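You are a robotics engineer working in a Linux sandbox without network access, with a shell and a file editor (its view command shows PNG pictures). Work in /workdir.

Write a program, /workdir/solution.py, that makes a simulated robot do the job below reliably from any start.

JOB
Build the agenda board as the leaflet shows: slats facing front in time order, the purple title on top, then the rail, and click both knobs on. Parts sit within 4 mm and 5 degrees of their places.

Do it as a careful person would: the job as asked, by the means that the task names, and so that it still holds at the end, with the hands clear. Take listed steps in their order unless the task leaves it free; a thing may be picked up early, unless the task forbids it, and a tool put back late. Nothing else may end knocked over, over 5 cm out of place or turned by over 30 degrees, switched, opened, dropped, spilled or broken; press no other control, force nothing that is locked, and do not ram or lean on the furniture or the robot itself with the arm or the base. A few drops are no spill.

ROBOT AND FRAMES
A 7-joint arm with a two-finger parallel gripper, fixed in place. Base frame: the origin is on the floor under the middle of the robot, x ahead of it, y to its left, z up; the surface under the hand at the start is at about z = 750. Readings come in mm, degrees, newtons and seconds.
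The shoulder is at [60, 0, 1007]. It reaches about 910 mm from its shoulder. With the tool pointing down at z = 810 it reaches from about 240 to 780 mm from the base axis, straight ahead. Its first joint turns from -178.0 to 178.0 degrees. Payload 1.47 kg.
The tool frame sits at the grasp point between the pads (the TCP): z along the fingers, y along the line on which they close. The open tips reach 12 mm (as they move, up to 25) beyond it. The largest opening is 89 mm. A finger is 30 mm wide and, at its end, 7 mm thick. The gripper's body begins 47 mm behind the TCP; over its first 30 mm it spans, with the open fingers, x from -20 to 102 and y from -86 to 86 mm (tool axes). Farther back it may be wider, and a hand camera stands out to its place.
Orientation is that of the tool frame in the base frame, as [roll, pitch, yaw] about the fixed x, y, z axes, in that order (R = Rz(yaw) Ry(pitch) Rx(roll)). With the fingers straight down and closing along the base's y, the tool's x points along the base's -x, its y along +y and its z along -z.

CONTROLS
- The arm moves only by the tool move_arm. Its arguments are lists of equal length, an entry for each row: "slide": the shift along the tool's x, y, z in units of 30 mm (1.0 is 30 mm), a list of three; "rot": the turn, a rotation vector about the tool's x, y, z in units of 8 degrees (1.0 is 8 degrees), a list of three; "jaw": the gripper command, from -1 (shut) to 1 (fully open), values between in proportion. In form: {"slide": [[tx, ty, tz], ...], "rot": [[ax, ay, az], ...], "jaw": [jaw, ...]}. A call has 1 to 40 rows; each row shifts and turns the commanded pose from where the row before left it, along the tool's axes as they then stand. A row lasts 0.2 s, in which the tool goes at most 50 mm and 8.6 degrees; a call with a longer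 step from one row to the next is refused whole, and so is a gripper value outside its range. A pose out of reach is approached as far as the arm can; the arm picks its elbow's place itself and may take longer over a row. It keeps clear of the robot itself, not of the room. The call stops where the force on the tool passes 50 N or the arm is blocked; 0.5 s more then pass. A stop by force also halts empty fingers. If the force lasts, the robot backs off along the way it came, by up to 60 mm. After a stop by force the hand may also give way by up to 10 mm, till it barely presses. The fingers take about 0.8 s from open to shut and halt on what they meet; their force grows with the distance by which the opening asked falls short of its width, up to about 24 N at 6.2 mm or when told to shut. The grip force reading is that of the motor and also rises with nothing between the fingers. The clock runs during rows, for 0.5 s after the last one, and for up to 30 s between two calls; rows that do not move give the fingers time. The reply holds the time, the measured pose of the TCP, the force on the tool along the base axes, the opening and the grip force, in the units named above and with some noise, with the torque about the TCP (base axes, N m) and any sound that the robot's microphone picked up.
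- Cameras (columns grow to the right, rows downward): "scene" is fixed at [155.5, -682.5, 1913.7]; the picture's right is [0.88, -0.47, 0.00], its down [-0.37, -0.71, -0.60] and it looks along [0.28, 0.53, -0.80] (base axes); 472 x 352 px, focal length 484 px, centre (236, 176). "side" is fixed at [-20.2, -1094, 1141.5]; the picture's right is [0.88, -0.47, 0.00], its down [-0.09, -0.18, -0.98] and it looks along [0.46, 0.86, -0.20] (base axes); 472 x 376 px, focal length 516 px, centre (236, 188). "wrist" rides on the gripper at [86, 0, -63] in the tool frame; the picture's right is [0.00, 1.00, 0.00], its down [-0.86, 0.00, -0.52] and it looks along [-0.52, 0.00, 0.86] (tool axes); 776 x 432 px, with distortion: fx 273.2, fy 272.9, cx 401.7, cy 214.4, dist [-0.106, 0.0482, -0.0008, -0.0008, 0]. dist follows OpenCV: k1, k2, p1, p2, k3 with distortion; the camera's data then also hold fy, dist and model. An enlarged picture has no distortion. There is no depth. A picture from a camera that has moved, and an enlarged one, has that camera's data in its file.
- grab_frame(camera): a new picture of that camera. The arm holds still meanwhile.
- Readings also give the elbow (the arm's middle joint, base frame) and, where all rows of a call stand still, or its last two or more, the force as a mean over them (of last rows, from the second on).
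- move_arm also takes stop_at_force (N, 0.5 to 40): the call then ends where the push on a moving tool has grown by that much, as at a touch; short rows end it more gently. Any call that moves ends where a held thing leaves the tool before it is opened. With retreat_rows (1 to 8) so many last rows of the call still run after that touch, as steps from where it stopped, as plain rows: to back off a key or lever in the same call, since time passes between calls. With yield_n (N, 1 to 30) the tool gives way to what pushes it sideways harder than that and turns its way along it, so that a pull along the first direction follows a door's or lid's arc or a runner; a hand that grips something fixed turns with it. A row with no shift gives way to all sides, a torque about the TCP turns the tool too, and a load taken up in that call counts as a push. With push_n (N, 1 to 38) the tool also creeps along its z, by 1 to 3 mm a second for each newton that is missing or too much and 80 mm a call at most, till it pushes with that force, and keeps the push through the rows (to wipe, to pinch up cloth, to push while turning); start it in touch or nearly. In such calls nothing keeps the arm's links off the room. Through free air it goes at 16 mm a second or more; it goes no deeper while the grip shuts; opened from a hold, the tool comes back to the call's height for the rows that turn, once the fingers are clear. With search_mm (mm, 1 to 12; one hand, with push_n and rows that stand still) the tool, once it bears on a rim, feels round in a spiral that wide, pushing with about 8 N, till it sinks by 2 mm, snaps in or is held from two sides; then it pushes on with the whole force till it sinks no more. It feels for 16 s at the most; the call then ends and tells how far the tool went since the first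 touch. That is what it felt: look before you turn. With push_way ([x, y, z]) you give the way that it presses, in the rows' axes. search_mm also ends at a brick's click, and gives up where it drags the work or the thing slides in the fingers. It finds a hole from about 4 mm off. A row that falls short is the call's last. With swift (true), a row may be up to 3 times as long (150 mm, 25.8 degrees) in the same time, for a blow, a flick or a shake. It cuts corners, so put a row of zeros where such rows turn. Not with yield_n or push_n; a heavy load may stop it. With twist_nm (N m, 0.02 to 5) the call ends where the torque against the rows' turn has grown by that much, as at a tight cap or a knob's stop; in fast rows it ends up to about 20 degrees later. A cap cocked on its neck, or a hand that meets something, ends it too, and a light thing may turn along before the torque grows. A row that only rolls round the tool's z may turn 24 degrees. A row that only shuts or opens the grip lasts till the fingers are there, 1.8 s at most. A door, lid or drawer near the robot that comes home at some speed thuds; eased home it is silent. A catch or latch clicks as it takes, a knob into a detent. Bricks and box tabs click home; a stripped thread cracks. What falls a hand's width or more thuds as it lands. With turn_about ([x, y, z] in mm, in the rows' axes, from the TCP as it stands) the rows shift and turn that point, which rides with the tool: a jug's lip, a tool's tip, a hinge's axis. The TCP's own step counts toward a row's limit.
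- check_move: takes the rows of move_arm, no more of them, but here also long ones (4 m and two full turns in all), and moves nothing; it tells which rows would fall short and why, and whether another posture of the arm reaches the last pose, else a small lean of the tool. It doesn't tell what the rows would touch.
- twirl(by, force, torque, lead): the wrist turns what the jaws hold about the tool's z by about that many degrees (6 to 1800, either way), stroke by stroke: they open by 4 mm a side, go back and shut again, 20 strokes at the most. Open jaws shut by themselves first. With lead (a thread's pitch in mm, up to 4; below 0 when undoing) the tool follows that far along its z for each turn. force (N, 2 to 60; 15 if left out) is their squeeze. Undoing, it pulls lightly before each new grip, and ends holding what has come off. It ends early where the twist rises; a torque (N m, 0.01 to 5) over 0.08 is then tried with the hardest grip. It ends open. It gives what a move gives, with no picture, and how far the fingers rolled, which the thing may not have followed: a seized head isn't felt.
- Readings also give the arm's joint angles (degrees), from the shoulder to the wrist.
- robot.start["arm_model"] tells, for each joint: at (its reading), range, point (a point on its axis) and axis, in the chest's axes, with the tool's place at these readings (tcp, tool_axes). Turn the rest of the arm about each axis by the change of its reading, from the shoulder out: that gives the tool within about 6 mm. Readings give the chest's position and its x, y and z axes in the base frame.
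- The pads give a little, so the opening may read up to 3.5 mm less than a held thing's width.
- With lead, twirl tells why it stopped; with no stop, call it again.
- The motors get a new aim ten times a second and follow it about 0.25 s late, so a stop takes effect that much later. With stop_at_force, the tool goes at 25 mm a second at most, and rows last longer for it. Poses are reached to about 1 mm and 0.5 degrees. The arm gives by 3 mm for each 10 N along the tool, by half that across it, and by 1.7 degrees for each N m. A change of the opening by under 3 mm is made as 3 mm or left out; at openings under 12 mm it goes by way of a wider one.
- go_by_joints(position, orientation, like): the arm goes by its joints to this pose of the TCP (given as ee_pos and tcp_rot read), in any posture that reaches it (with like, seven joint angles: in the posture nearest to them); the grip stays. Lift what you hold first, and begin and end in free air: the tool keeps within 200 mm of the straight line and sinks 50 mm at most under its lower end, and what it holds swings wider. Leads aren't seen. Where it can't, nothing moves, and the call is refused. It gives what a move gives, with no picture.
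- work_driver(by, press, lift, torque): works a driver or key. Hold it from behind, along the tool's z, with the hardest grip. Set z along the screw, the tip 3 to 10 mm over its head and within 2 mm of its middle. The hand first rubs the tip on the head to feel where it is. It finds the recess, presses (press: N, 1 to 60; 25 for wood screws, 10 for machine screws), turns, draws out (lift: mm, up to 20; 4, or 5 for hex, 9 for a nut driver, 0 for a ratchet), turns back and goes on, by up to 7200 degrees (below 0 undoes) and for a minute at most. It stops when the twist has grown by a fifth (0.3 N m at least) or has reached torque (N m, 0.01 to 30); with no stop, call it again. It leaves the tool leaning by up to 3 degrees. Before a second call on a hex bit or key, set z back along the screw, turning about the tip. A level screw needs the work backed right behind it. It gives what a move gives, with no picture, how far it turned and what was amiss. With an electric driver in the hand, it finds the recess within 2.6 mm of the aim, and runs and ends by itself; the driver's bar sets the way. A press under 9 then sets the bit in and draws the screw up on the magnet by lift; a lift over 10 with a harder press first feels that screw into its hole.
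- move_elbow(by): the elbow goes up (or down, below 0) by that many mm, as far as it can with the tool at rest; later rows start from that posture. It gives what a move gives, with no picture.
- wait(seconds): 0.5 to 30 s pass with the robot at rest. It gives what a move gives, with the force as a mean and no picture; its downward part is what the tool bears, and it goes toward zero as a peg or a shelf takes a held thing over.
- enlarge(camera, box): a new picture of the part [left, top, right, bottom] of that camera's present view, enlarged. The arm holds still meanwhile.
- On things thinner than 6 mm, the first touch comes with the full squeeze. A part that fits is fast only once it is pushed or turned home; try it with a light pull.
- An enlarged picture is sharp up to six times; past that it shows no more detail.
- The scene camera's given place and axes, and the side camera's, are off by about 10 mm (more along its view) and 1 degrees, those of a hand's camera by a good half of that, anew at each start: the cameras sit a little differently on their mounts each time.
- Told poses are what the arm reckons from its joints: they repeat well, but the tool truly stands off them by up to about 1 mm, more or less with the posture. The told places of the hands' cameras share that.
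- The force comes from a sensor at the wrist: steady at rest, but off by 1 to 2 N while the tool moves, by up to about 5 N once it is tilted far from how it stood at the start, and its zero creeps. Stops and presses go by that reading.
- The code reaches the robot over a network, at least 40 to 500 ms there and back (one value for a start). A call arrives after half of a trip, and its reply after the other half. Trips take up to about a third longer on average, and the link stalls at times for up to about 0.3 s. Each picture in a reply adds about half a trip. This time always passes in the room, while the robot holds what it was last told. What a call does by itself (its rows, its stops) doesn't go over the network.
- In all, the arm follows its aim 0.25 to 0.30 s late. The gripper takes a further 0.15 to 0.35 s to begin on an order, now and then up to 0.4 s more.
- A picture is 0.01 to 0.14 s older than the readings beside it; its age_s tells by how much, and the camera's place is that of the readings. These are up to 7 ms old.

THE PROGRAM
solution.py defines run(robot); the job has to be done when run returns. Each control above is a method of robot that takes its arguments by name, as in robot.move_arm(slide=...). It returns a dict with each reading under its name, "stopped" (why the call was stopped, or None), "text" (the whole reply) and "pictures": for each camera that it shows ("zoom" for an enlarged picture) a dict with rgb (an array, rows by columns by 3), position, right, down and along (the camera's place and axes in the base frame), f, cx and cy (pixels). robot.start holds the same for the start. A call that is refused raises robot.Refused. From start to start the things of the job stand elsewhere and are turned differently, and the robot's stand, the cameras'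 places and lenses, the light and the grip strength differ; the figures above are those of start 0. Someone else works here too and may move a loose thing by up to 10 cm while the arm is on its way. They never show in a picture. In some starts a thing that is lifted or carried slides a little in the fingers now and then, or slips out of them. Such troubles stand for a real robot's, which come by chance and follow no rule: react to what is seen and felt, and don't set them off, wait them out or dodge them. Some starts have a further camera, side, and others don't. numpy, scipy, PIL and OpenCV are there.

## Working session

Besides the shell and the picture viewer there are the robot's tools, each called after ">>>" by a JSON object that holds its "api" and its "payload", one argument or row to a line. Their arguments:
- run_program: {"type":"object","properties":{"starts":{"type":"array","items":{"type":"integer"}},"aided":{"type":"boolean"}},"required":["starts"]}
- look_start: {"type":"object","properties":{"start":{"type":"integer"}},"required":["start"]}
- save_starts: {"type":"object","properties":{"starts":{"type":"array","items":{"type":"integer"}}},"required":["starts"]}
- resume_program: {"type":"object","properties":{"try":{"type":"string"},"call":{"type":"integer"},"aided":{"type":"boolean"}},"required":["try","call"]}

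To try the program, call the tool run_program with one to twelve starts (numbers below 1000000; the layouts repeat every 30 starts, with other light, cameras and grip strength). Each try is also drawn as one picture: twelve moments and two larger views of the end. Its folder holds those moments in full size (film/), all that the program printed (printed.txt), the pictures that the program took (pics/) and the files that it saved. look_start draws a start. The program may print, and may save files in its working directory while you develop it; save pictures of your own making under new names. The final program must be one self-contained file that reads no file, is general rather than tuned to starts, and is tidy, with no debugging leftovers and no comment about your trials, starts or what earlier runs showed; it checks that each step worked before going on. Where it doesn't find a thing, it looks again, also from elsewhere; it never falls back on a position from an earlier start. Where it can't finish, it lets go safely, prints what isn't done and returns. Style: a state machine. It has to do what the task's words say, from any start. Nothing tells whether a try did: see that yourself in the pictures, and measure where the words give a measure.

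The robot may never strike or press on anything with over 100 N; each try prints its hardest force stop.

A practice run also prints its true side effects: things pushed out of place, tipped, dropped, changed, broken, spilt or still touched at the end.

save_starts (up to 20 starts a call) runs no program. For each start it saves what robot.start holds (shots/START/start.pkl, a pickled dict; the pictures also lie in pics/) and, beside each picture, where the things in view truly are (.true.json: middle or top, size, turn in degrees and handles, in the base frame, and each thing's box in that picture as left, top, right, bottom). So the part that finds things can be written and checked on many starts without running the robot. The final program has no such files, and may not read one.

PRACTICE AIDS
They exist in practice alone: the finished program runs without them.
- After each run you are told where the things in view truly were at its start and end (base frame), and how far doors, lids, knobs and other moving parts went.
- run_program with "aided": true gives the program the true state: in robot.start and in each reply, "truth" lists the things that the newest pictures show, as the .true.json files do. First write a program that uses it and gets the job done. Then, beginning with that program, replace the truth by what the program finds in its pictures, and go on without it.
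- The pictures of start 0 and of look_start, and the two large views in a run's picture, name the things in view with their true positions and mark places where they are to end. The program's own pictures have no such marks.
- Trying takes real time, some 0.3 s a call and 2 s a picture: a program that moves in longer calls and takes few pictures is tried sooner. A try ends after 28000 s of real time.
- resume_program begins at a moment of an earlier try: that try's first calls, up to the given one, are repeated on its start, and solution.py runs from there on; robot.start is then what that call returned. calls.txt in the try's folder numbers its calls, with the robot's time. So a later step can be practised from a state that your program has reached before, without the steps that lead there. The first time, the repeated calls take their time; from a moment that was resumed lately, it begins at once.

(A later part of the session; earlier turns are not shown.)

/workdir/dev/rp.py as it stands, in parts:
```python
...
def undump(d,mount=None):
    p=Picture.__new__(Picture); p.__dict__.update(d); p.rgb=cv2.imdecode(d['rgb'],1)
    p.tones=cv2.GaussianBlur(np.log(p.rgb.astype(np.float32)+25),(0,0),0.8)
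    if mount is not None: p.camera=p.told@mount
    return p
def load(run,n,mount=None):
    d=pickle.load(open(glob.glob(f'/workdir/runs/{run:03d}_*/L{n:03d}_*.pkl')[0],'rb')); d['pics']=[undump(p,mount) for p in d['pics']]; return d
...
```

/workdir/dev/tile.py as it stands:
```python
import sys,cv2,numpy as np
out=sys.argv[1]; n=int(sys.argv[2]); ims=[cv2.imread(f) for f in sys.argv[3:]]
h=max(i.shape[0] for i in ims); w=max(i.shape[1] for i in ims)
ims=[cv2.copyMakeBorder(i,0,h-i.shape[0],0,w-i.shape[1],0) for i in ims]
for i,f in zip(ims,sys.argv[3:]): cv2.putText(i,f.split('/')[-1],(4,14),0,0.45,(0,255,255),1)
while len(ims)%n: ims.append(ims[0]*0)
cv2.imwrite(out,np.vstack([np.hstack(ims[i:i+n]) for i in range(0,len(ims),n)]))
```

```bash
cd /workdir; cat src/g_builder.py; cat dev/wrap.py; cat dev/build.sh
```

```text
# ------------------------------------------------------------------------------- builder

class State(enum.Enum):
    SURVEY = enum.auto()
    STUDY = enum.auto()
    FIND = enum.auto()
    PLAN = enum.auto()
    PICK = enum.auto()
    CARRY = enum.auto()
    INSERT = enum.auto()
    CHECK = enum.auto()
    RECOVER = enum.auto()
    FINISH = enum.auto()
    DONE = enum.auto()


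@dataclass(eq=False)
class Step:
    name: str
    seat: np.ndarray        # where the part belongs, in the plinth's frame
    done: bool = False
    failures: int = 0


TABLE_BOX = box((0, 1400), (-1000, 1000), (TABLE - 100, TABLE))
LOW_THINGS = raised(TABLE_BOX, 30)
EYE_HEIGHT = 1135.0
SURVEY_EYES = [((470, -210), (470, 290)), ((560, -330), (400, 30), (560, 400)),
               ((620, -100), (380, -300), (620, 220), (330, 420))]
POST_SEATS = [level(SOCKET_X, 0, SOCKET_FLOOR, 180), level(-SOCKET_X, 0, SOCKET_FLOOR, 0)]


class Builder:
    """The state machine. Each state is a method that returns the next state."""

    def __init__(self, robot):
        self.arm = Arm(robot)
        self.steps = []
        self.surveys = 0
        self.plan_view = self.white = self.plinth = None
        self.fixtures = NOTHING
        self.leads = {name: [] for name in KINDS}      # rough poses from the survey
        self.loose = {name: [] for name in KINDS}      # exact poses of parts yet to be used
        self.move = self.held = None

    def run(self):
        state = State.SURVEY
        while state is not State.DONE:
            try:
                state = getattr(self, state.name.lower())()
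            except Trouble as trouble:
                print(f"{state.name}: {trouble}")
                state = State.RECOVER

    # What is known

    @property
    def step(self):
        return next((step for step in self.steps if not step.done), None)

    @property
    def kind(self):
        return KINDS[self.step.name]

    def needed(self, name):
        return sum(step.name == name and not step.done for step in self.steps)

    def things(self, besides=None):
        """The boxes of all that is known to stand on the table, but the part at `besides`."""
        standing = [(step.name, self.plinth @ step.seat) for step in self.steps if step.done]
        for name, found in self.loose.items():
            count = self.needed(name) - (self.held is not None and name == self.step.name)
            standing += [(name, at) for at in [*found, *self.leads[name] * (name == "post")][:count]]
        boxes = [at @ KINDS[name].shape.boxes for name, at in standing
                 if besides is None or norm((at - besides)[:3, 3]) > 6]
        if self.plinth is not None:
            boxes.append(self.plinth @ PLINTH.boxes)
        return np.concatenate([self.fixtures, *boxes])

    def travel(self, goal):
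        load = NOTHING if self.held is None else self.held @ self.kind.shape.boxes
        self.arm.travel(goal, np.concatenate([[LOW_THINGS], self.things()]), load)

    # Looking

    def colour_of(self, name):
        """For a slat, the function that makes it stand out in a picture."""
        return (lambda picture: slat_colour(picture.rgb, self.white, name)) if name in SLAT_HUES else None

    def look_at(self, shape, at, margin, eye):
        self.arm.set_opening(FULL_OPENING)
        self.travel(self.arm.overlook(eye, mapped(at, shape.middle)))
        return self.arm.close_picture(mapped(at, shape.corners), margin)

    def free_eye(self, shape, at, way, distance):
        """A camera place with a free view of the shape, if possible toward `way` from it."""
        points, middle = mapped(at, shape.points[::5]), mapped(at, shape.middle)
        eyes = [middle + distance * toward(way + turn) + (EYE_HEIGHT - middle[2]) * UP
                for turn in (0, 35, -35, 70, -70, 110, -110)]
        others = self.things(besides=at)
        hidden = [behind(others, eye, points).mean() + 0.04 * k for k, eye in enumerate(eyes)]
        return eyes[np.argmin(hidden)]

    def measure(self, picture, name, guess, span, turns=(0,)):
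        """The exact pose of an upright part near `guess`, or None if the picture doesn't show it."""
        shape, others = KINDS[name].shape, self.things(besides=guess)
        along, sideways, spin = np.minimum(KINDS[name].doubt, (span, span, 0.8 * span))
        at, support = max((locate([picture], shape, guess @ level(yaw=turn), (along, sideways, 0, 0, 0, spin),
                                  (along, sideways, 0.7, 0.2, 0.2, spin), others,
                                  tones=self.colour_of(name)) for turn in turns),
                          key=lambda result: result[1])
        return at if support > 0.5 else None

    def examine(self, name, guess):
        """Looks closely at a lead; the exact pose of the part there, or None."""
        shape = KINDS[name].shape
        way = azimuth(guess[:3, 3]) + 180
        if shape is SLAT:
            guess = guess @ level(yaw=180 * (guess[:3, 1] @ toward(way) > 0))
            way = bearing(-guess[:3, 1])
        picture = self.look_at(shape, guess, 35, self.free_eye(shape, guess, way, 120 if shape is SLAT else 70))
        return self.measure(picture, name, guess, 40, (0, 180) if shape is POST else (0,))

    def gauge(self, pictures):
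        """Measures how the part sits in the hand, where it can slide and tip between the pads."""
        tool, shape = self.arm.tool, self.kind.shape
        pivot = aimed(tool[:3, 3], heading_of(tool), 0)
        best = self.held, 0.0
        for span in (0, 6):
            at, support = locate(pictures, shape, tool @ self.held, (span, 1.2, span, 0, span, 0),
                                 (2, 1, 2, 0.2, 2, 0.3), pivot=pivot, tones=self.colour_of(self.step.name))
            if support > best[1] + 0.08:
                best = inv(tool) @ at, support
            if support > 0.8:
                break
        if best[1] < 0.45:
            raise Trouble(f"the {self.step.name} doesn't show in the hand")
        self.held = best[0]

    # The states

    def survey(self):
        """Takes wide pictures of the whole table and spots what lies there."""
        pictures = []
        self.arm.set_opening(FULL_OPENING)
        for x, y in SURVEY_EYES[self.surveys % len(SURVEY_EYES)]:
            view = self.arm.overlook(np.array([x, y, 1260.0]), np.array([x + 110.0, y, TABLE]))
            if self.surveys or pictures:
                self.travel(view)
            else:
                self.arm.unfold(view)
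            pictures.append(self.arm.wide_picture())
        self.surveys += 1
        self.plan_view = Survey(pictures)
        self.white = self.plan_view.white
        if self.plinth is None:
            return State.STUDY
        self.spot_parts()
        return State.FIND

    def spot_parts(self):
        def spotted(z, *patch):
            return [level(x, y, TABLE + z, yaw) for x, y, yaw, _ in self.plan_view.spot(*patch)
                    if (np.abs(mapped(inv(self.plinth), (x, y, 0))[:2]) > PLINTH.high[:2]).any()]

        blocks = spotted(0, "wood", TABLE + 30, 110, 60, 6, 12)
        self.fixtures = np.array([block @ box((-60, 60), (-35, 35), (0, 36)) for block in blocks[:1]]).reshape(-1, 4, 4)
        self.loose = {name: [] for name in KINDS}
        for name in filter(self.needed, KINDS):
            if name == "post":
                self.leads[name] = [block @ level(yaw=turn) @ level(-BLOCK_SOCKET_X, 0, HOLDER_FLOOR)
                                    for block in blocks for turn in (0, 180)]
            elif name == "rail":
                self.leads[name] = spotted(REST_HEIGHT, "metal", TABLE + 22, 248, 22, 5, 10)
            elif name == "knob":
                self.leads[name] = spotted(0, "black", TABLE + 15, 17, 17, 12, 14)
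            else:
                self.leads[name] = spotted(HOLDER_FLOOR, name, TABLE + 27, 200, 6, 9, 10)

    def study(self):
        """Looks at the plinth from all sides: its pose, its front, and the camera's mount."""
        for x, y, yaw, _ in self.plan_view.spot("dark", TABLE + 22, 270, 110, 6, 14):
            guess, pictures, sightings = level(x, y, TABLE, yaw), [], []
            for side, turn in (((0, -190), 40), ((150, 0), -100), ((0, 190), -40), ((-150, 0), 100)):
                self.travel(self.arm.overlook(mapped(guess, (*side, EYE_HEIGHT + 10 - TABLE)),
                                              guess[:3, 3], turn))
                pictures.append(self.arm.close_picture(mapped(guess, PLINTH.corners), 35))
                at, support = locate(pictures[-1:], PLINTH, guess, (28, 28, 0, 0, 0, 7), (20, 20, 6, 1, 1, 6))
                sightings.append([*at[:2, 3], yaw + turn_of(inv(guess) @ at)[2]])
                if support < 0.45:
                    break
            else:
                x, y, yaw = np.mean(sightings, axis=0)
                mount, plinth, support = calibrate(pictures, level(x, y, TABLE, yaw), ())
                if support > 0.6:
                    break
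        else:
            raise Trouble("the plinth was not found")
        self.arm.mount = mount
        for picture in self.plan_view.pictures:
            picture.camera = picture.told @ mount
        lettering = [print_contrast(picture, plinth @ level(yaw=turn), 80, 55, (4, 16))
                     for picture, turn in ((pictures[0], 0), (pictures[2], 180))]
        self.plinth = plinth @ level(yaw=180 * np.argmax(lettering))
        seats = sorted(POST_SEATS, key=lambda seat: -norm((self.plinth @ seat)[:2, 3] - SHOULDER[:2]))
        self.steps = [*[Step("post", seat) for seat in seats],
                      *[Step(name, level(z=PLINTH_HEIGHT + k * SLAT_HEIGHT)) for k, name in enumerate(SLAT_HUES)],
                      Step("rail", level(z=POST_TOP)),
                      *[Step("knob", seat @ level(PIN_X, 0, POST_HEIGHT + RAIL_HEIGHT)) for seat in seats]]
        self.spot_parts()
        return State.FIND

    def find(self):
        """Measures the next part; of the posts both, since either may go first."""
        if self.step is None:
            return State.FINISH
        name = self.step.name
        wanted = self.needed(name) if name == "post" else 1
        while len(self.loose[name]) < wanted and self.leads[name]:
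            at = self.examine(name, self.leads[name][0])
            self.leads[name].pop(0)
            if at is not None:
                self.loose[name].append(at)
        if not self.loose[name]:
            raise Trouble(f"the {name} was not found")
        return State.PLAN

    def plan(self):
        """Chooses the part and the grasp."""
        place = self.plinth @ self.step.seat
        rise = (PLINTH_HEIGHT if self.kind is POSTS else POST_TOP + PIN_HEIGHT) + 9 - self.step.seat[2, 3]
        moves = [plan_move(self.kind, at, place, rise, np.concatenate([[TABLE_BOX], self.things(besides=at)]))
                 for at in self.loose[self.step.name]]
        self.move = min(filter(None, moves), key=lambda move: move.cost, default=None)
        if self.move is None:
            raise Trouble(f"the {self.step.name} is out of reach")
        return State.PICK

    def pick(self):
        """Makes sure from close by that the part is still there, grips it and lifts it."""
        arm, name, grip, shape = self.arm, self.step.name, self.move.grasp, self.kind.shape
        arm.set_opening(grip.opening)
        self.travel(raised(self.move.source @ grip.frame, max(grip.hover, self.kind.lift)))
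        source = self.measure(arm.close_picture(self.in_front(self.move.source), 10), name, self.move.source, 4)
        if source is None:
            raise Trouble(f"the {name} is no longer there")
        goal = level(*source[:3, 3], bearing(source[:3, 0])) @ grip.frame
        if not arm.slide(raised(goal, grip.hover - 2), goal, step=5, stop_at_force=4):
            raise Trouble(f"the fingers touched something beside the {name}")
        arm.set_opening(0)
        if not grip.width - 3.5 < arm.width < grip.width + 1.5:
            raise Trouble(f"the fingers missed the {name}")
        self.loose[name] = [at for at in self.loose[name] if norm((at - source)[:3, 3]) > 12]
        error = inv(arm.tool) @ source @ grip.frame
        self.held = pose(error[:3, 3] * (1, 0, 1), turn_of(error) * (0, 1, 0)) @ inv(grip.frame)
        if not arm.slide(raised(arm.aim, self.kind.lift), step=5, stop_at_force=12):
            raise Trouble(f"the {name} did not come free")
        return State.CARRY

    def in_front(self, at):
        """Points on the part at that pose, as far as it lies on the camera's side of the fingers."""
        points = mapped(at, self.kind.shape.points)
        return points[(points - self.arm.tool[:3, 3]) @ toward(heading_of(self.arm.tool)) > -14]

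    def carry(self):
        """Takes the part to just above its place, a little aside so that the place shows."""
        goal = raised(self.move.place, self.move.rise) @ inv(self.held)
        heading = heading_of(goal)
        forward, sideways = self.kind.peek
        sideways *= np.sign(toward(heading + 90) @ (SHOULDER - goal[:3, 3]))
        self.travel(pose(forward * toward(heading) + sideways * toward(heading + 90)) @ goal)
        return State.INSERT

    def align(self):
        """Measures the held part and its place in one picture; returns the place."""
        arm, place = self.arm, self.move.place
        if self.kind is POSTS:
            anchor, shape, points = self.plinth, PLINTH, mapped(place, box_corners((-25, 25), (-25, 25), (28,)))
        else:
            ahead = mapped(place, (0, 0, 0)) + 20 * toward(heading_of(arm.tool))
            anchor = min((self.plinth @ seat for seat in POST_SEATS), key=lambda at: norm(at[:2, 3] - ahead[:2]))
            shape, points = POST, mapped(anchor, box_corners((-12, 12), (-9, 9), (POST_HEIGHT, POST_HEIGHT + PIN_HEIGHT)))
        carried = self.in_front(arm.tool @ self.held)
        reach = norm(carried - arm.tool[:3, 3], axis=1)
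        picture = arm.close_picture(np.vstack([points, carried[reach > reach.max() - 18]]), 5)
        self.gauge([picture, arm.close_picture(carried, 5)] if reach.max() > 60 else [picture])
        held = self.held
        others = [*arm.tool @ held @ self.kind.shape.boxes, *(self.things(besides=anchor) if shape is POST else ())]
        pivot = level(*points.mean(axis=0))
        at, support = locate([picture], shape, anchor, (5, 5, 0, 0, 0, 0), (4, 4, 0.7, 0.1, 0.1, 0.5), others, pivot)
        if support < 0.4:
            raise Trouble("the board doesn't show")
        return pose(mapped(at @ inv(anchor), pivot[:3, 3]) - pivot[:3, 3]) @ place

    def insert(self):
        """Puts the part into its place, lets go and draws back."""
        arm, place = self.arm, self.align()
        if self.kind is SLATS:
            self.thread_slat(place)
        else:
            above = raised(place, self.move.rise - 5) @ inv(self.held)
            arm.slide(raised(above, 5), above)
            arm.settle(above, self.held[:3, 3])
        self.lower(place)
        if self.kind is KNOBS:
            self.click(place)
        arm.set_opening(self.move.grasp.opening)
        self.held = None
        self.step.done = True
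        arm.slide(raised(arm.aim, max(self.move.grasp.hover, self.move.rise)), step=20)
        return State.CHECK

    def thread_slat(self, place):
        """Dips the end below the camera into its groove, then the other end."""
        arm = self.arm
        side = np.sign(place[:3, 0] @ toward(heading_of(arm.tool)))
        corner = level(side * SLAT.high[0])
        mouth = raised(place, POST_TOP + TABLE - place[2, 3]) @ corner

        def tipped(forward, height, pitch):
            return mouth @ level(side * forward, 0, height) @ pitched(side * pitch) @ inv(self.held @ corner)

        arm.slide(tipped(-2.5, 4, 4))
        arm.settle(tipped(-2.5, 4, 4), (self.held @ corner)[:3, 3])
        offset = arm.aim @ inv(tipped(-2.5, 4, 4))
        way = [tipped(-2.5, -7, 4), tipped(1, -8, 4), tipped(1, -9, 0), tipped(0, -12, 0)]
        if not arm.slide(*offset @ way, step=2, stop_at_force=3.5):
            raise Trouble("the slat did not enter the grooves")

    def lower(self, place):
        """Lowers the part until it rests, and makes sure that it is all the way down."""
        arm, seated = self.arm, place @ inv(self.held)
        for force in (5, 9):
            arm.slide(raised(arm.aim, seated[2, 3] - arm.tool[2, 3] - 2), step=5, stop_at_force=force)
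            if arm.tool[2, 3] - seated[2, 3] < 2.5:
                return
        raise Trouble(f"the {self.step.name} stopped short of its place")

    def click(self, place):
        arm = self.arm
        arm.sounds = ""
        if arm.slide(raised(arm.aim, -22), step=2, stop_at_force=19):
            arm.slide(raised(arm.aim, arm.tool[2, 3] - arm.aim[2, 3]), step=4)
        if "snap" not in arm.sounds:
            raise Trouble("the knob did not click")

    def check(self):
        """Looks at the board from the front: the part that was put in has to sit in its place."""
        step = [step for step in self.steps if step.done][-1]
        shape, place = KINDS[step.name].shape, self.plinth @ step.seat
        picture = self.look_at(shape, place, 15, self.free_eye(shape, place, bearing(-self.plinth[:3, 1]), 110))
        at = self.measure(picture, step.name, place, 4)
        if at is None or difference(at, place)[0] > 4:
            print("CHECK failed", step.name)
        return State.FIND

    def recover(self):
        return State.FINISH

    def finish(self):
        print("Not done:", [step.name for step in self.steps if not step.done])
        return State.DONE


def run(robot):
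    Builder(robot).run()


# ======================= dev instrumentation =======================
import pickle as _pk, time as _time, traceback as _tb
np.set_printoptions(precision=2, suppress=True, linewidth=200)
_LOG = open('log.txt', 'w', buffering=1)
_N = dict(call=0, loc=0, pic=0, t=0.0, t0=_time.time())
def log(*a): print(*a, file=_LOG)
def _fmt(T): return f'{T[:3,3]} r{Rotation.from_matrix(T[:3,:3]).as_euler("xyz",degrees=True)}'
_SH = {id(v): k for k, v in globals().items() if isinstance(v, Shape)}
def overlay(pic, shape, frames, others=()):
    im = pic.rgb[:, :, ::-1].copy()
    for fr, col in frames:
        s = Sight(pic, shape, fr, others)
        for u, v in pic.project(mapped(inv(pic.camera) @ fr, s.points)) if len(s.points) else ():
            cv2.circle(im, (int(u * 16), int(v * 16)), 14, col, -1, cv2.LINE_AA, 4)
    return im
def _dump(pic):
    d = dict(pic.__dict__); d.pop('tones'); d['rgb'] = cv2.imencode('.png', pic.rgb)[1]; return d
_locate = locate
def locate(pictures, shape, guess, span, sigma, others=(), pivot=None, tones=None):
    t = _time.time(); at, sup = _locate(pictures, shape, guess, span, sigma, others, pivot, tones)
    _N['loc'] += 1; n = f"L{_N['loc']:03d}_{_SH.get(id(shape))}"
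    P = pivot if pivot is not None else guess @ pose(shape.middle); d = inv(P) @ at @ inv(guess) @ P
    log(f'  {n} sup {sup:.2f} d {d[:3,3]} r {turn_of(d)} at {_fmt(at)} {_time.time()-t:.1f}s')
    cv2.imwrite(n + '.jpg', overlay(pictures[0], shape, [(guess, (0, 0, 255)), (at, (0, 255, 0))], others))
    _pk.dump(dict(pics=[_dump(p) for p in pictures], shape=_SH.get(id(shape)), guess=guess, span=span, sigma=sigma, others=others, pivot=pivot,
                  tones=tones is not None, name=_B.step.name if _B.step else None, white=_B.white, at=at, sup=sup), open(n + '.pkl', 'wb'))
    return at, sup
_calibrate = calibrate
def calibrate(*a):
    r = _calibrate(*a); log('  calib', r[0][:3, 3], turn_of(r[0]), _fmt(r[1]), round(r[2], 2)); return r
_pc = print_contrast
def print_contrast(*a):
    r = _pc(*a); log('  print', round(float(r), 3)); return r
_spot = Survey.spot
def _spot2(self, *a, **k):
    t = _time.time(); r = _spot(self, *a, **k); log('  spot', a[0], ' '.join(f'({x:.0f},{y:.0f},{w:.0f};{s:.2f})' for x, y, w, s in r), f'{_time.time()-t:.1f}s'); return r
Survey.spot = _spot2
_route = plan_route
def plan_route(*a, **k):
    t = _time.time(); r = _route(*a, **k)
    log('  route', None if r is None else [l[-1][:3, 3].round() for l in r], f'{_time.time()-t:.1f}s'); return r
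class _Proxy:
    def __init__(s, r): s._r = r; s.start = r.start; s.Refused = r.Refused
    def __getattr__(s, n):
        f = getattr(s._r, n)
        def g(**k):
            r = f(**k); _N['call'] += 1
            if 'ee_pos' in r:
                _N['t'] = r['time']
                log(f"   #{_N['call']} {r['time']} {n[:4]}{len(k.get('slide',()))} {k.get('stop_at_force','')} {r['ee_pos']} {r['tcp_rot']} F{r['contact_force']} w{r['width']} j{[round(j) for j in r['joint angles']]} e{[round(j) for j in r['elbow']]} {r.get('heard','')} {(r['stopped'] or '')[:70]}")
            else:
                p = list(r['pictures'].values())[0]; log(f"   #{_N['call']} {n} {k.get('box','')} {p['rgb'].shape} f{p['f']}")
            for t in (r.get('truth') or ()) if _N.get('truth', 1) else ():
                key = (t['name'], tuple(t['centre']), t.get('yaw'), t.get('tilt'))
                if key not in _SEEN and any(w in t['name'] for w in ('slat', 'post', 'rail', 'knob', 'plinth')): _SEEN.add(key); log('     truth', *key)
            return r
        return g
_SEEN = set()
for _s in State:
    if hasattr(Builder, _s.name.lower()):
        def _w(f, nm):
            def g(self):
                log(f"== {nm} {self.step.name if self.step else ''} call {_N['call']} real {_time.time()-_N['t0']:.0f}")
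                try: r = f(self)
                except Trouble as e: log('!! TROUBLE', nm, e); raise
                if nm == 'SURVEY': _pk.dump([_dump(p) for p in self.plan_view.pictures], open(f'survey{self.surveys}.pkl', 'wb'))
                if nm == 'STUDY': _pk.dump((self.arm.mount, self.plinth, self.white), open('study.pkl', 'wb'))
                if nm == 'PLAN' and self.move: log('  grasp', _fmt(self.move.grasp.frame), 'cost', round(self.move.cost, 1), 'final', self.move.final)
                return r
            return g
        setattr(Builder, _s.name.lower(), _w(getattr(Builder, _s.name.lower()), _s.name))
def run(robot):
    global _B
    _B = Builder(_Proxy(robot))
    try: _B.run()
    except Exception: log(_tb.format_exc()); print(_tb.format_exc()[-600:])
    log('END real', round(_time.time() - _N['t0']), 'sim', _N['t'])
#!/bin/bash
cd /workdir; cat src/*.py > dev/core.py
if [ "$1" = final ]; then cp dev/core.py solution.py; elif [ "$1" != core ]; then cat dev/core.py dev/wrap.py ${1:+dev/$1.py} > solution.py; fi
```

```bash
cd /workdir; cat dev/t10.py dev/scan.py dev/layouts.py dev/t3.py dev/ov.py dev/rp.py; ls runs; ls runs/013* | head -40
```

```text
# survey + calibration replay against truth
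from rp import *
from layouts import layout
import sys,re
for pat in sys.argv[1:]:
 for r in sorted(glob.glob(f'../runs/{pat}')):
    s=int(re.findall(r'start(\d+)',r)[0]); L=layout(s); out=[]
    if not glob.glob(r+'/survey1.pkl'): continue
    ds=[pickle.load(open(f,'rb')) for f in sorted(glob.glob(r+'/L*PLINTH.pkl'))[:6]]
    ds=[d for d in ds if d['pivot'] is None and np.hypot(*(d['at'][:2,3]-L['agenda plinth'][0][0][:2]))<35][:4]
    m=np.eye(4)
    if len(ds)==4:
        m,pl,sup=calibrate([undump(d['pics'][0],np.eye(4)) for d in ds],[d['at'] for d in ds])
        out.append(f'cal {m[:3,3].round(1)}{turn_of(m)} e{(pl[:2,3]-L["agenda plinth"][0][0][:2]).round(1)} s{sup:.2f}')
    t=time.time(); sv=Survey([undump(d,m) for d in pickle.load(open(r+'/survey1.pkl','rb'))]); out.append(f'edge {sv.edge:.0f}')
    a,b=L['grooved post']; L['block']=[((a[0]+b[0])/2,a[1])]
    for n,args in [('agenda plinth',('dark',772,270,110,6,14)),('block',('wood',780,110,60,6,12)),('top rail',('metal',772,248,22,5,10)),('black knob',('black',765,17,17,12,14))]+[(c+' slat',(c,777,200,6,9,10)) for c in SLAT_HUES]:
        pl=sv.spot(*args)
        for c,y in L[n]:
            e=[np.hypot(*(p[:2,3]-c[:2])) for p in pl]
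            if not e or min(e)>35: out.append(f'{n[:6]}:MISS({min(e+[999]):.0f})'); continue
            k=int(np.argmin(e)); dy=wrapped(2*(bearing(pl[k][:3,0])-y))/2*(n!='black knob')
            if k>len(L[n])-1 or e[k]>15 or abs(dy)>6: out.append(f'{n[:6]}:#{k} e{e[k]:.0f} y{dy:.0f}')
    print(s,f'{time.time()-t:.0f}s',' | '.join(out))
# per run: low supports, big in-hand shifts, troubles, stops
import sys,glob,re
for pat in sys.argv[1:]:
  for f in sorted(glob.glob(f'/workdir/runs/{pat}/log.txt'),key=lambda f:int(re.findall(r'start(\d+)',f)[0])):
    st='';out=[];el=0
    for l in open(f):
        if l.startswith('=='): st=' '.join(l.split()[1:3])
        m=re.match(r'  (L\d+)_(\w+) sup ([\d.]+) d \[(.*?)\] r \[(.*?)\]',l)
        if m:
            d=[float(x) for x in m[4].split()]; r=[float(x) for x in m[5].split()]
            if float(m[3])<.6 and not (st.startswith('FIND post')): out.append(f'{st}:{m[1]}={m[3]}')
            elif st.split()[0] in('INSERT','CARRY','PICK','CHECK','GAUGE') and (max(map(abs,d))>2.8 or max(map(abs,r))>2.2): out.append(f'{st}:{m[1]} d{[round(x) for x in d]} r{[round(x) for x in r]}')
        if l.startswith('!!'): out.append(l.strip())
        if 'left the tool' in l or 'passed its limit' in l or 'blocked' in l or 'thud' in l: out.append(st+':'+l.split()[0]+l[l.rfind(']')+1:].rstrip()[:60])
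        if ' move0 ' in l: el+=1
        if l.startswith('END'): out.append(l.strip())
    print(f.split('/')[-2],f'elbow{el}',' | '.join(out))
import json,glob,numpy as np
def layout(s):
    th={}
    for f in glob.glob(f'/workdir/shots/{s%30}/pics/*.true.json'):
        for t in json.load(open(f))['things']: th[(t['name'],tuple(t['centre']))]=t
    L={}
    for (n,c),t in sorted(th.items()): L.setdefault(n,[]).append((np.array(c),t['yaw']))
    return L
from core import *
from layouts import layout
import time
np.set_printoptions(precision=0,suppress=True,linewidth=200)
print(wrist_roll(aimed((603.8,91.3,990),-97.5,20)), wrist_roll(aimed((382.9,259.8,1086),180,0)), posture(aimed((382.9,259.8,1086),180,0)))
import core; core.MOST_ROLL=999
def sg(side,t,off): 
    z=5+25*np.cos(np.radians(t))+15*abs(np.sin(np.radians(t)))
    return level(yaw=side)@aimed((off,0,z),0,t)
for s in range(30):
    L=layout(s); pc,py=L['agenda plinth'][0]; B=level(pc[0],pc[1],750,py); out=[]
    posts=np.concatenate([B@level(x,0,SOCKET_FLOOR,y)@POST.boxes for x,y in((106,180),(-106,0))])
    for k,n in enumerate(SLAT_HUES):
        c,y=L[n+' slat'][0]; A=level(c[0],c[1],756,y); res=[]
        for side in (0,180):
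            for t,off in ((20,8),(15,0),(25,18)):
                G=sg(side,t,off)
                pick=np.array([raised(A,h)@G for h in (0,32)]); place=np.array([B@level(z=z)@G for z in (36+24*k,POST_TOP-20,POST_TOP+30)])
                g=[gaps(body_boxes(p,finger_boxes(18)),posts).min() for p in (pick,place)]
                res.append((min(spare_reach(pick),spare_reach(place),g[0]-10,g[1]-3,1)-(t!=20)*.5,side,t,spare_reach(pick),spare_reach(place),*g))
        b=max(res)
        if b[0]<1: out.append(f'{n}:{np.array(b[1:])}')
    print(s,py,' '.join(out))
# overlays of all pictures of given locate records: ov.py run:Lnnn ...
from rp import *
import core,sys
ims=[]
for a in sys.argv[1:]:
    r,n=a.split(':'); f=glob.glob(f'/workdir/runs/{r}/L{int(n):03d}_*.pkl')[0]; d=pickle.load(open(f,'rb')); sh=getattr(core,d['shape'])
    for p in map(undump,d['pics']):
        im=overlay(p,sh,[(d['guess'],(0,0,255)),(d['at'],(0,255,0))],d['others'])
        cv2.putText(im,f"{a} {Sight(p,sh,d['at'],d['others']).support(inv(p.camera)@d['at']):.2f}",(4,14),0,.5,(0,255,255)); ims.append(cv2.resize(im,(776,436)))
n=2 if len(ims)<=6 else 3
if n==3: ims=[cv2.resize(i,(517,290),interpolation=cv2.INTER_AREA) for i in ims]
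while len(ims)%n: ims.append(ims[0]*0)
cv2.imwrite('../tmp/a.png',np.vstack([np.hstack(ims[i:i+n]) for i in range(0,len(ims),n)]))
from core import *
import pickle,glob,time
np.set_printoptions(precision=2,suppress=True,linewidth=200)
def undump(d,mount=None):
    p=Picture.__new__(Picture); p.__dict__.update(d); p.rgb=cv2.imdecode(d['rgb'],1)
    p.tones=cv2.GaussianBlur(np.log(p.rgb.astype(np.float32)+25),(0,0),0.8)
    if mount is not None: p.camera=p.told@mount
    return p
def load(run,n,mount=None):
    d=pickle.load(open(glob.glob(f'/workdir/runs/{run:03d}_*/L{n:03d}_*.pkl')[0],'rb')); d['pics']=[undump(p,mount) for p in d['pics']]; return d
def fmt(T): return f'{T[:3,3]} r{Rotation.from_matrix(T[:3,:3]).as_euler("xyz",degrees=True)}'
def overlay(pic, shape, frames, others=()):
    im = pic.rgb[:, :, ::-1].copy()
    for fr, col in frames:
        s = Sight(pic, shape, fr, others)
        for u, v in pic.project(mapped(inv(pic.camera) @ fr, s.points)) if len(s.points) else ():
            cv2.circle(im, (int(u * 16), int(v * 16)), 14, col, -1, cv2.LINE_AA, 4)
    return im
002_start1
004_start0
005_start0
006_start0
007_start0
008_start0
009_start0
010_start0
011_start0
012_start2
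012_start3
012_start4
012_start6
012_start7
012_start9
013_start11
013_start12
013_start13
013_start14
013_start15
013_start19
013_start3
013_start6
013_start7
013_start9
runs/013_start11:
L001_PLINTH.jpg
L001_PLINTH.pkl
L002_PLINTH.jpg
L002_PLINTH.pkl
L003_PLINTH.jpg
L003_PLINTH.pkl
L004_PLINTH.jpg
L004_PLINTH.pkl
L005_POST.jpg
L005_POST.pkl
L006_POST.jpg
L006_POST.pkl
L007_POST.jpg
L007_POST.pkl
L008_POST.jpg
L008_POST.pkl
L009_POST.jpg
L009_POST.pkl
L010_POST.jpg
L010_POST.pkl
L011_PLINTH.jpg
L011_PLINTH.pkl
L012_POST.jpg
L012_POST.pkl
L013_POST.jpg
L013_POST.pkl
L014_POST.jpg
L014_POST.pkl
L015_POST.jpg
L015_POST.pkl
L016_PLINTH.jpg
L016_PLINTH.pkl
L017_POST.jpg
L017_POST.pkl
L018_SLAT.jpg
L018_SLAT.pkl
L019_SLAT.jpg
L019_SLAT.pkl
L020_SLAT.jpg
```

View /workdir/start0/pics/000_scene.png

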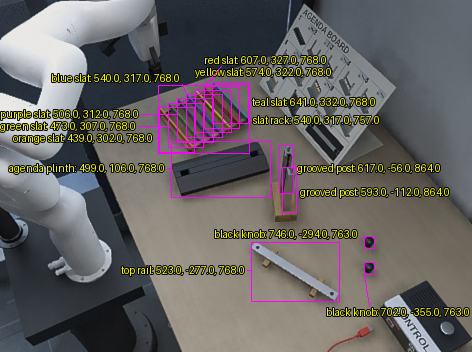

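```bash
cd /workdir; python3 -c "
import json
d=json.load(open('shots/1/pics/000_scene.true.json'))
for t in d['things']: print({k:v for k,v in t.items() if k!='box'})
" 2>&1 | cut -c1-220 | tail -16; ls shots/1/pics; grep -h route runs/013*/log.txt | awk '{n=gsub(/array/,""); c[n]++} END{for(k in c) print k,c[k]}'; grep -E '^==|#' runs/013_start12/log.txt | awk '/^==/{s=$2" "$3; p=1; next} p&&/ j\[/{match($0,/j\[[^]]*\] e\[[^]]*\]/); if (s ~ /PICK|FIND/) print s, substr($0,RSTART,RLENGTH); p=0}'
```

```text
{'name': 'agenda plinth', 'centre': [528.0, 186.0, 768.0], 'size': [270.0, 110.0, 36.0], 'yaw': 175.0, 'tilt': 0, 'foot_top_z': [750.0, 786.0]}
{'name': 'grooved post', 'centre': [723.0, -6.0, 864.0], 'size': [24.0, 18.0, 216.0], 'yaw': -123.0, 'tilt': 0, 'foot_top_z': [756.0, 972.0]}
{'name': 'grooved post', 'centre': [690.0, -56.0, 864.0], 'size': [24.0, 18.0, 216.0], 'yaw': 57.0, 'tilt': 0, 'foot_top_z': [756.0, 972.0]}
{'name': 'blue slat', 'centre': [534.0, 413.0, 768.0], 'size': [200.0, 5.0, 24.0], 'yaw': -58.0, 'tilt': 0, 'foot_top_z': [756.0, 780.0]}
{'name': 'teal slat', 'centre': [620.0, 467.0, 768.0], 'size': [200.0, 5.0, 24.0], 'yaw': -58.0, 'tilt': 0, 'foot_top_z': [756.0, 780.0]}
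{'name': 'green slat', 'centre': [477.0, 377.0, 768.0], 'size': [200.0, 5.0, 24.0], 'yaw': -58.0, 'tilt': 0, 'foot_top_z': [756.0, 780.0]}
{'name': 'yellow slat', 'centre': [563.0, 431.0, 768.0], 'size': [200.0, 5.0, 24.0], 'yaw': -58.0, 'tilt': 0, 'foot_top_z': [756.0, 780.0]}
{'name': 'orange slat', 'centre': [448.0, 359.0, 768.0], 'size': [200.0, 5.0, 24.0], 'yaw': -58.0, 'tilt': 0, 'foot_top_z': [756.0, 780.0]}
{'name': 'red slat', 'centre': [592.0, 449.0, 768.0], 'size': [200.0, 5.0, 24.0], 'yaw': -58.0, 'tilt': 0, 'foot_top_z': [756.0, 780.0]}
{'name': 'purple slat', 'centre': [505.0, 395.0, 768.0], 'size': [200.0, 5.0, 24.0], 'yaw': -58.0, 'tilt': 0, 'foot_top_z': [756.0, 780.0]}
{'name': 'top rail', 'centre': [495.0, -158.0, 768.0], 'size': [248.0, 22.0, 8.0], 'yaw': -108.0, 'tilt': 0, 'foot_top_z': [764.0, 772.0]}
{'name': 'black knob', 'centre': [593.0, -48.0, 763.0], 'size': [25.0, 25.0, 26.0], 'yaw': 88.0, 'tilt': 0, 'foot_top_z': [750.0, 776.0]}
{'name': 'black knob', 'centre': [777.0, -173.0, 763.0], 'size': [25.0, 25.0, 26.0], 'yaw': 104.0, 'tilt': 0, 'foot_top_z': [750.0, 776.0]}
{'name': 'slat rack', 'centre': [534.0, 413.0, 757.0], 'size': [188.0, 228.0, 15.0], 'yaw': -58.0, 'tilt': 0, 'foot_top_z': [750.0, 765.0]}
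000_scene.json
000_scene.png
000_scene.true.json
000_side.json
000_side.png
000_side.true.json
000_wrist.json
000_wrist.png
000_wrist.true.json
1 312
2 74
FIND post j[16, 8, -34, 110, 8, 30, -6] e[150, -4, 1291]
PICK post j[20, 14, -34, 104, 14, 32, -9] e[174, 9, 1282]
PICK post j[24, 24, -22, 72, 9, 83, -5] e[217, 46, 1256]
FIND blue j[19, -20, 15, 138, 11, 28, -8] e[7, -3, 1300]
PICK blue j[19, -20, 15, 138, 11, 28, -8] e[7, -3, 1300]
FIND teal j[50, -3, -21, 123, -2, 26, 1] e[96, 14, 1302]
PICK teal j[50, -3, -21, 123, -2, 26, 1] e[96, 15, 1302]
FIND green j[81, -40, -38, 145, -41, 41, 30] e[67, -160, 1258]
PICK green j[52, -32, -12, 147, -13, 33, 9] e[-2, -96, 1282]
FIND yellow j[90, -24, -54, 132, -37, 33, 27] e[102, -89, 1288]
PICK yellow j[56, -15, -23, 134, -13, 27, 9] e[61, -36, 1303]
FIND orange j[77, -45, -32, 149, -38, 44, 28] e[47, -178, 1245]
PICK orange j[64, -41, -21, 151, -25, 38, 18] e[8, -148, 1260]
FIND red j[152, 15, -123, 127, 24, 29, -17] e[40, 60, 1298]
PICK red j[152, 15, -123, 127, 25, 29, -17] e[40, 60, 1298]
FIND purple j[165, 36, -133, 140, 45, 40, -32] e[-69, 75, 1265]
PICK purple j[174, 32, -140, 140, 36, 36, -26] e[-55, 46, 1278]
FIND rail j[34, -66, -41, 148, -56, 70, 43] e[-128, -171, 1162]
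PICK rail j[-17, -46, -8, 154, -10, 44, 8] e[-110, 44, 1248]
FIND knob j[-47, 6, 14, 109, -2, 36, 2] e[125, -51, 1293]
PICK knob j[-47, 6, 14, 109, -2, 36, 2] e[124, -50, 1293]
FIND knob j[-38, -22, 12, 138, 9, 33, -6] e[20, 45, 1298]
PICK knob j[-38, -21, 12, 137, 8, 35, -6] e[21, 45, 1299]
```

```bash
cd /workdir; python3 dev/tile.py tmp/a.png 4 $(for s in 1 2 5 8 9 17 18 21 25 28 20 16; do ls shots/$s/pics/*scene.png; done); grep -n -B3 -A3 'left the tool' runs/013_start15/log.txt | cut -c1-260
```

```text
296-  L033_SLAT sup 1.00 d [ 0.56 -0.21  0.09] r [-0.09  0.    0.04] at [677.53 275.59 755.52] r[  0.05   0.   -96.69] 0.0s
297-   #122 229.2 move8 4 [679.3, 284.1, 789.1] [179.7, -20.2, 83.4] F[0.3, 0.0, -0.2] w18.1 j[22, 47, -3, 81, 28, 46, -82] e[293, 92, 1167]  
298-   #123 230.5 move1  [679.2, 284.2, 789.0] [179.7, -20.2, 83.3] F[0.4, 0.3, -0.2] w5.1 j[22, 47, -3, 81, 28, 46, -82] e[293, 92, 1167]  
299:   #124 232.4 move7 12 [679.1, 283.9, 823.4] [179.7, -20.2, 83.4] F[0.4, 0.3, -0.2] w0.0 j[22, 44, -3, 81, 27, 49, -80] e[285, 89, 1181]  stopped in row 7: the held thing left the tool; the commanded pose is 
300-     truth yellow slat (678.0, 278.0, 768.0) -97.0 0
301-!! TROUBLE PICK the yellow did not come free
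302-== RECOVER yellow call 124 real 267
```

View /workdir/tmp/a.png

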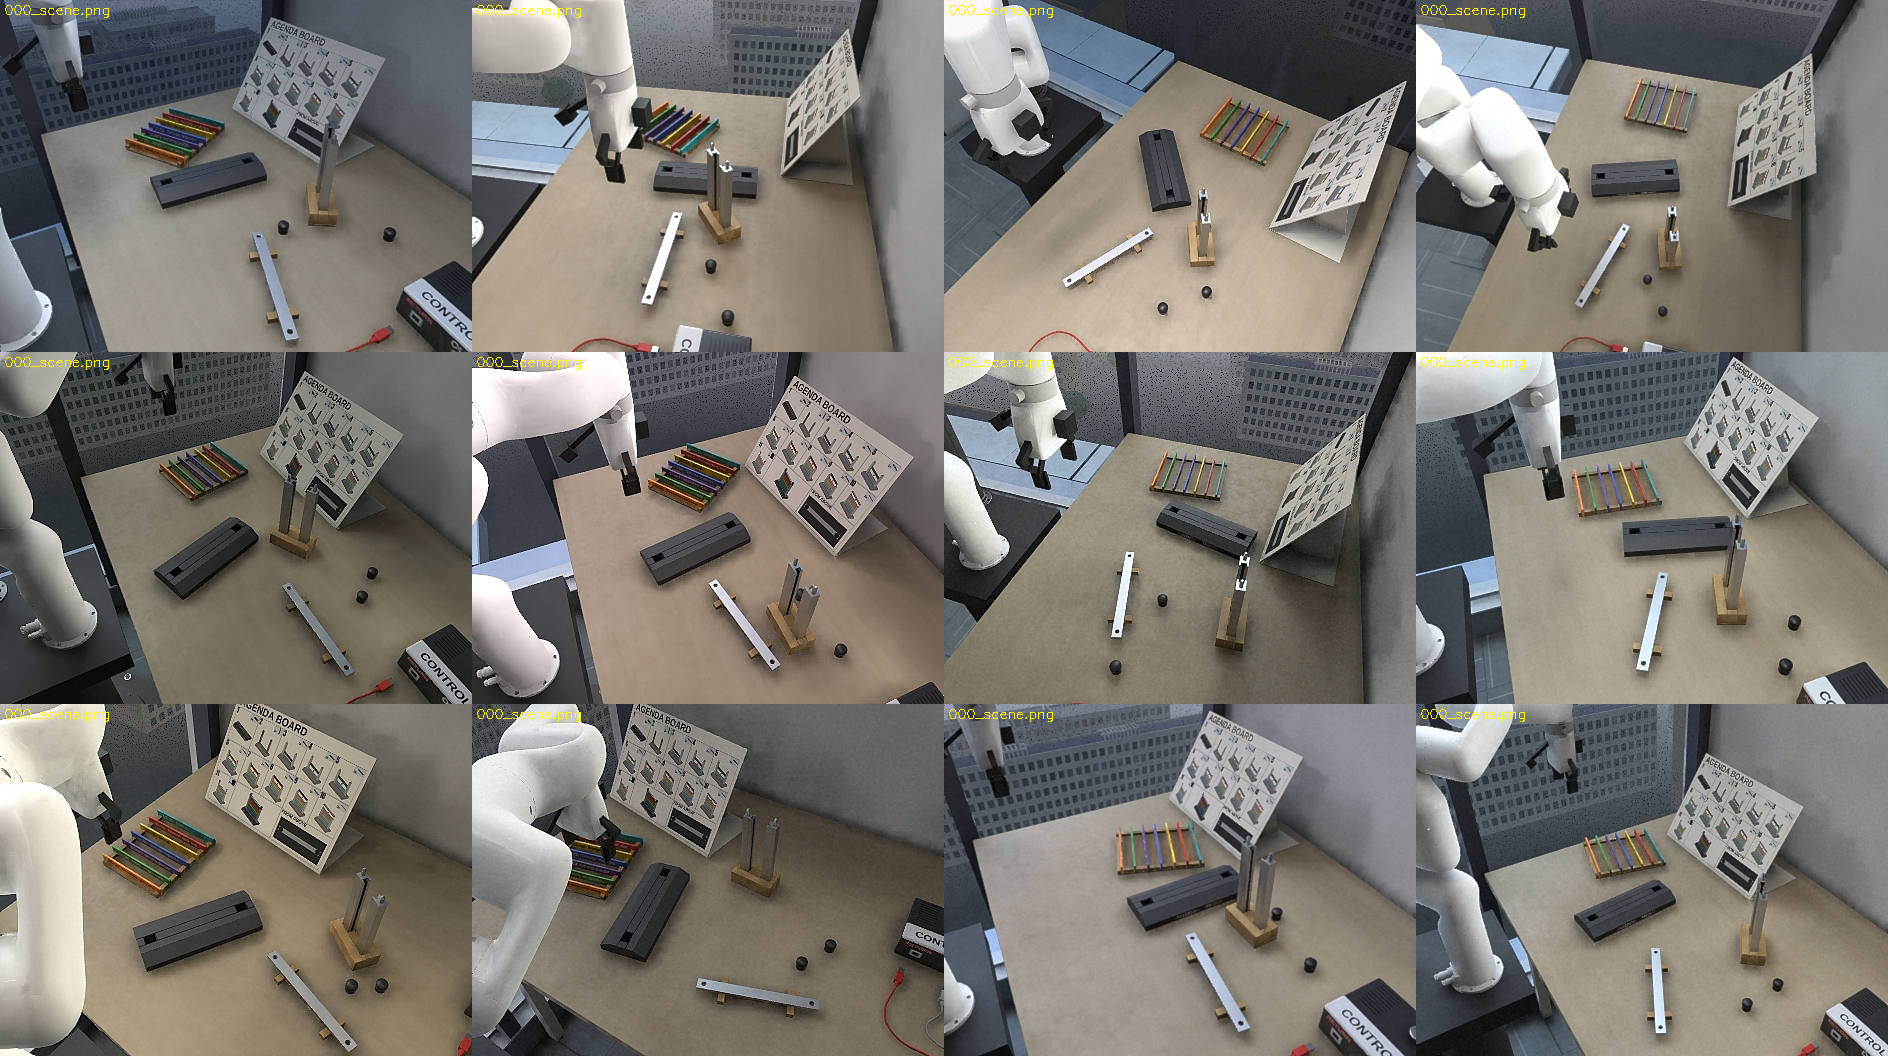

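```bash
cd /workdir; sed -n '/== INSERT knob/,/== CHECK/p' runs/013_start12/log.txt | cut -c1-150 | head -16; echo; for r in 3 11 12 13; do awk '/^==/{s=$2" "$3} /_SLAT/&&s~/INSERT/{print s,$3,$5,$6,$7,$8,$9,$10,$11,$12,$13}' runs/013_start$r/log.txt | cut -c1-70 | head -4; done; cd dev; python3 - <<'E'
from rp import *
fs=sorted(glob.glob('../runs/013_start12/L*_SLAT.pkl'))
ims=[]
for f in (fs[0],fs[20],fs[-1]):
    d=pickle.load(open(f,'rb')); ims.append(cv2.resize(undump(d['pics'][0]).rgb[:,:,::-1],(776,436)))
fs=sorted(glob.glob('../runs/013_start7/L*_SLAT.pkl')); d=pickle.load(open(fs[-1],'rb')); ims.append(cv2.resize(undump(d['pics'][0]).rgb[:,:,::-1],(776,436)))
cv2.imwrite('../tmp/a.png',np.vstack([np.hstack(ims[:2]),np.hstack(ims[2:])]))
E
```

```text
== INSERT knob call 238 real 450
   #239 enlarge [326, 191, 456, 345] (436, 776, 3) f752.0
     truth black knob (653.0, 7.0, 995.0) -3.0 0
  L062_KNOB sup 0.52 d [-1.48  0.3   0.05] r [ 0.03  0.34 -0.  ] at [651.52   8.18 981.27] r[  0.06  -0.2  -33.55] 0.2s
  L063_KNOB sup 0.55 d [-2.18  0.24  0.45] r [ 0.02  1.46 -0.  ] at [651.49   8.26 980.9 ] r[  0.05  -1.32 -33.55] 0.4s
  L064_POST sup 0.84 d [-0.84 -0.06  0.05] r [-0.   -0.    0.01] at [671.09  -4.82 757.42] r[ -0.     0.   146.59] 0.3s
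   #240 446.6 move2  [675.4, -8.5, 1008.6] [179.9, -19.5, -33.7] F[-0.5, 0.2, -0.7] w24.8 j[-16, 16, 22, 96, -22, 55, 48] e[190, -18, 1274]  
     truth black knob (677.0, -9.0, 990.0) -3.0 0
   #241 447.7 move2  [675.3, -6.1, 1009.8] [179.9, -19.5, -33.7] F[-0.3, 0.4, -1.2] w24.8 j[-16, 16, 22, 96, -22, 55, 48] e[190, -17, 1274]  
     truth black knob (676.0, -7.0, 991.0) -3.0 0
   #242 448.8 move2  [675.6, -7.5, 1009.8] [179.9, -19.5, -33.7] F[-0.5, 0.2, -0.9] w24.8 j[-16, 16, 22, 96, -22, 55, 48] e[190, -18, 1274]  
     truth black knob (677.0, -8.0, 991.0) -3.0 0
   #243 450.3 move4 5 [675.9, -6.8, 995.9] [180.0, -19.7, -33.7] F[-0.7, 0.1, 2.9] w24.8 j[-16, 17, 22, 97, -23, 53, 49] e[192, -18, 1273]  
     truth black knob (677.0, -8.0, 977.0) -3.0 0
   #244 453.4 move12 19 [678.2, -6.0, 994.7] [-179.5, -20.9, -33.7] F[-1.3, 0.3, 0.3] w24.8 j[-16, 17, 21, 98, -23, 51, 50] e[191, -17, 1274] snap sto
     truth grooved post (497.0, 112.0, 866.0) -34.0 0

INSERT blue 0.92 [-0.34 0.85 -0.35] r [-0.01 -0.05 0.01] at [556.13
INSERT teal 0.97 [-0.32 0.84 -0.39] r [-0. 0.06 -0.01] at [556.43
INSERT green 0.50 [ 0.33 0.82 -0.27] r [-0. 0.33 0.07] at
INSERT green 0.50 [ 0.33 0.82 -0.27] r [-0. 0.33 0.07] at
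INSERT blue 0.91 [-0.01 0.24 -0.01] r [-0. -0.03 0.14] at [579.23
INSERT teal 0.88 [-0.58 0.52 -0.48] r [-0. 0.37 0.12] at [578.9
INSERT green 0.68 [-0.01 0.28 -0.15] r [-0. -0.15 0.14] at [579.6
INSERT green 0.68 [-0.01 0.28 -0.15] r [-0. -0.15 0.14] at [579.6
INSERT blue 0.56 [ 1.04 -0.31 0.32] r [-0.06 -0.5 -0.19] at
INSERT blue 0.56 [ 1.01 -0.29 0.36] r [-0.06 -0.46 -0.2 ]
INSERT teal 0.63 [1.92 0.65 1.11] r [ 0.07 -1. -0.2 ]
INSERT teal 0.63 [1.92 0.65 1.12] r [ 0.08 -1. -0.2 ]
INSERT blue 0.50 [-0.48 0.42 -0.04] r [-0. -0.08 0.17] at [636.68
INSERT blue 0.50 [-0.48 0.42 -0.04] r [-0. -0.08 0.17] at [636.68
INSERT teal 0.73 [0.11 0.57 0. ] r [ 0.03 -0.16 0.07]
INSERT teal 0.93 [-0.58 0.56 -0. ] r [ 0.03 -0.27 0.08]
```

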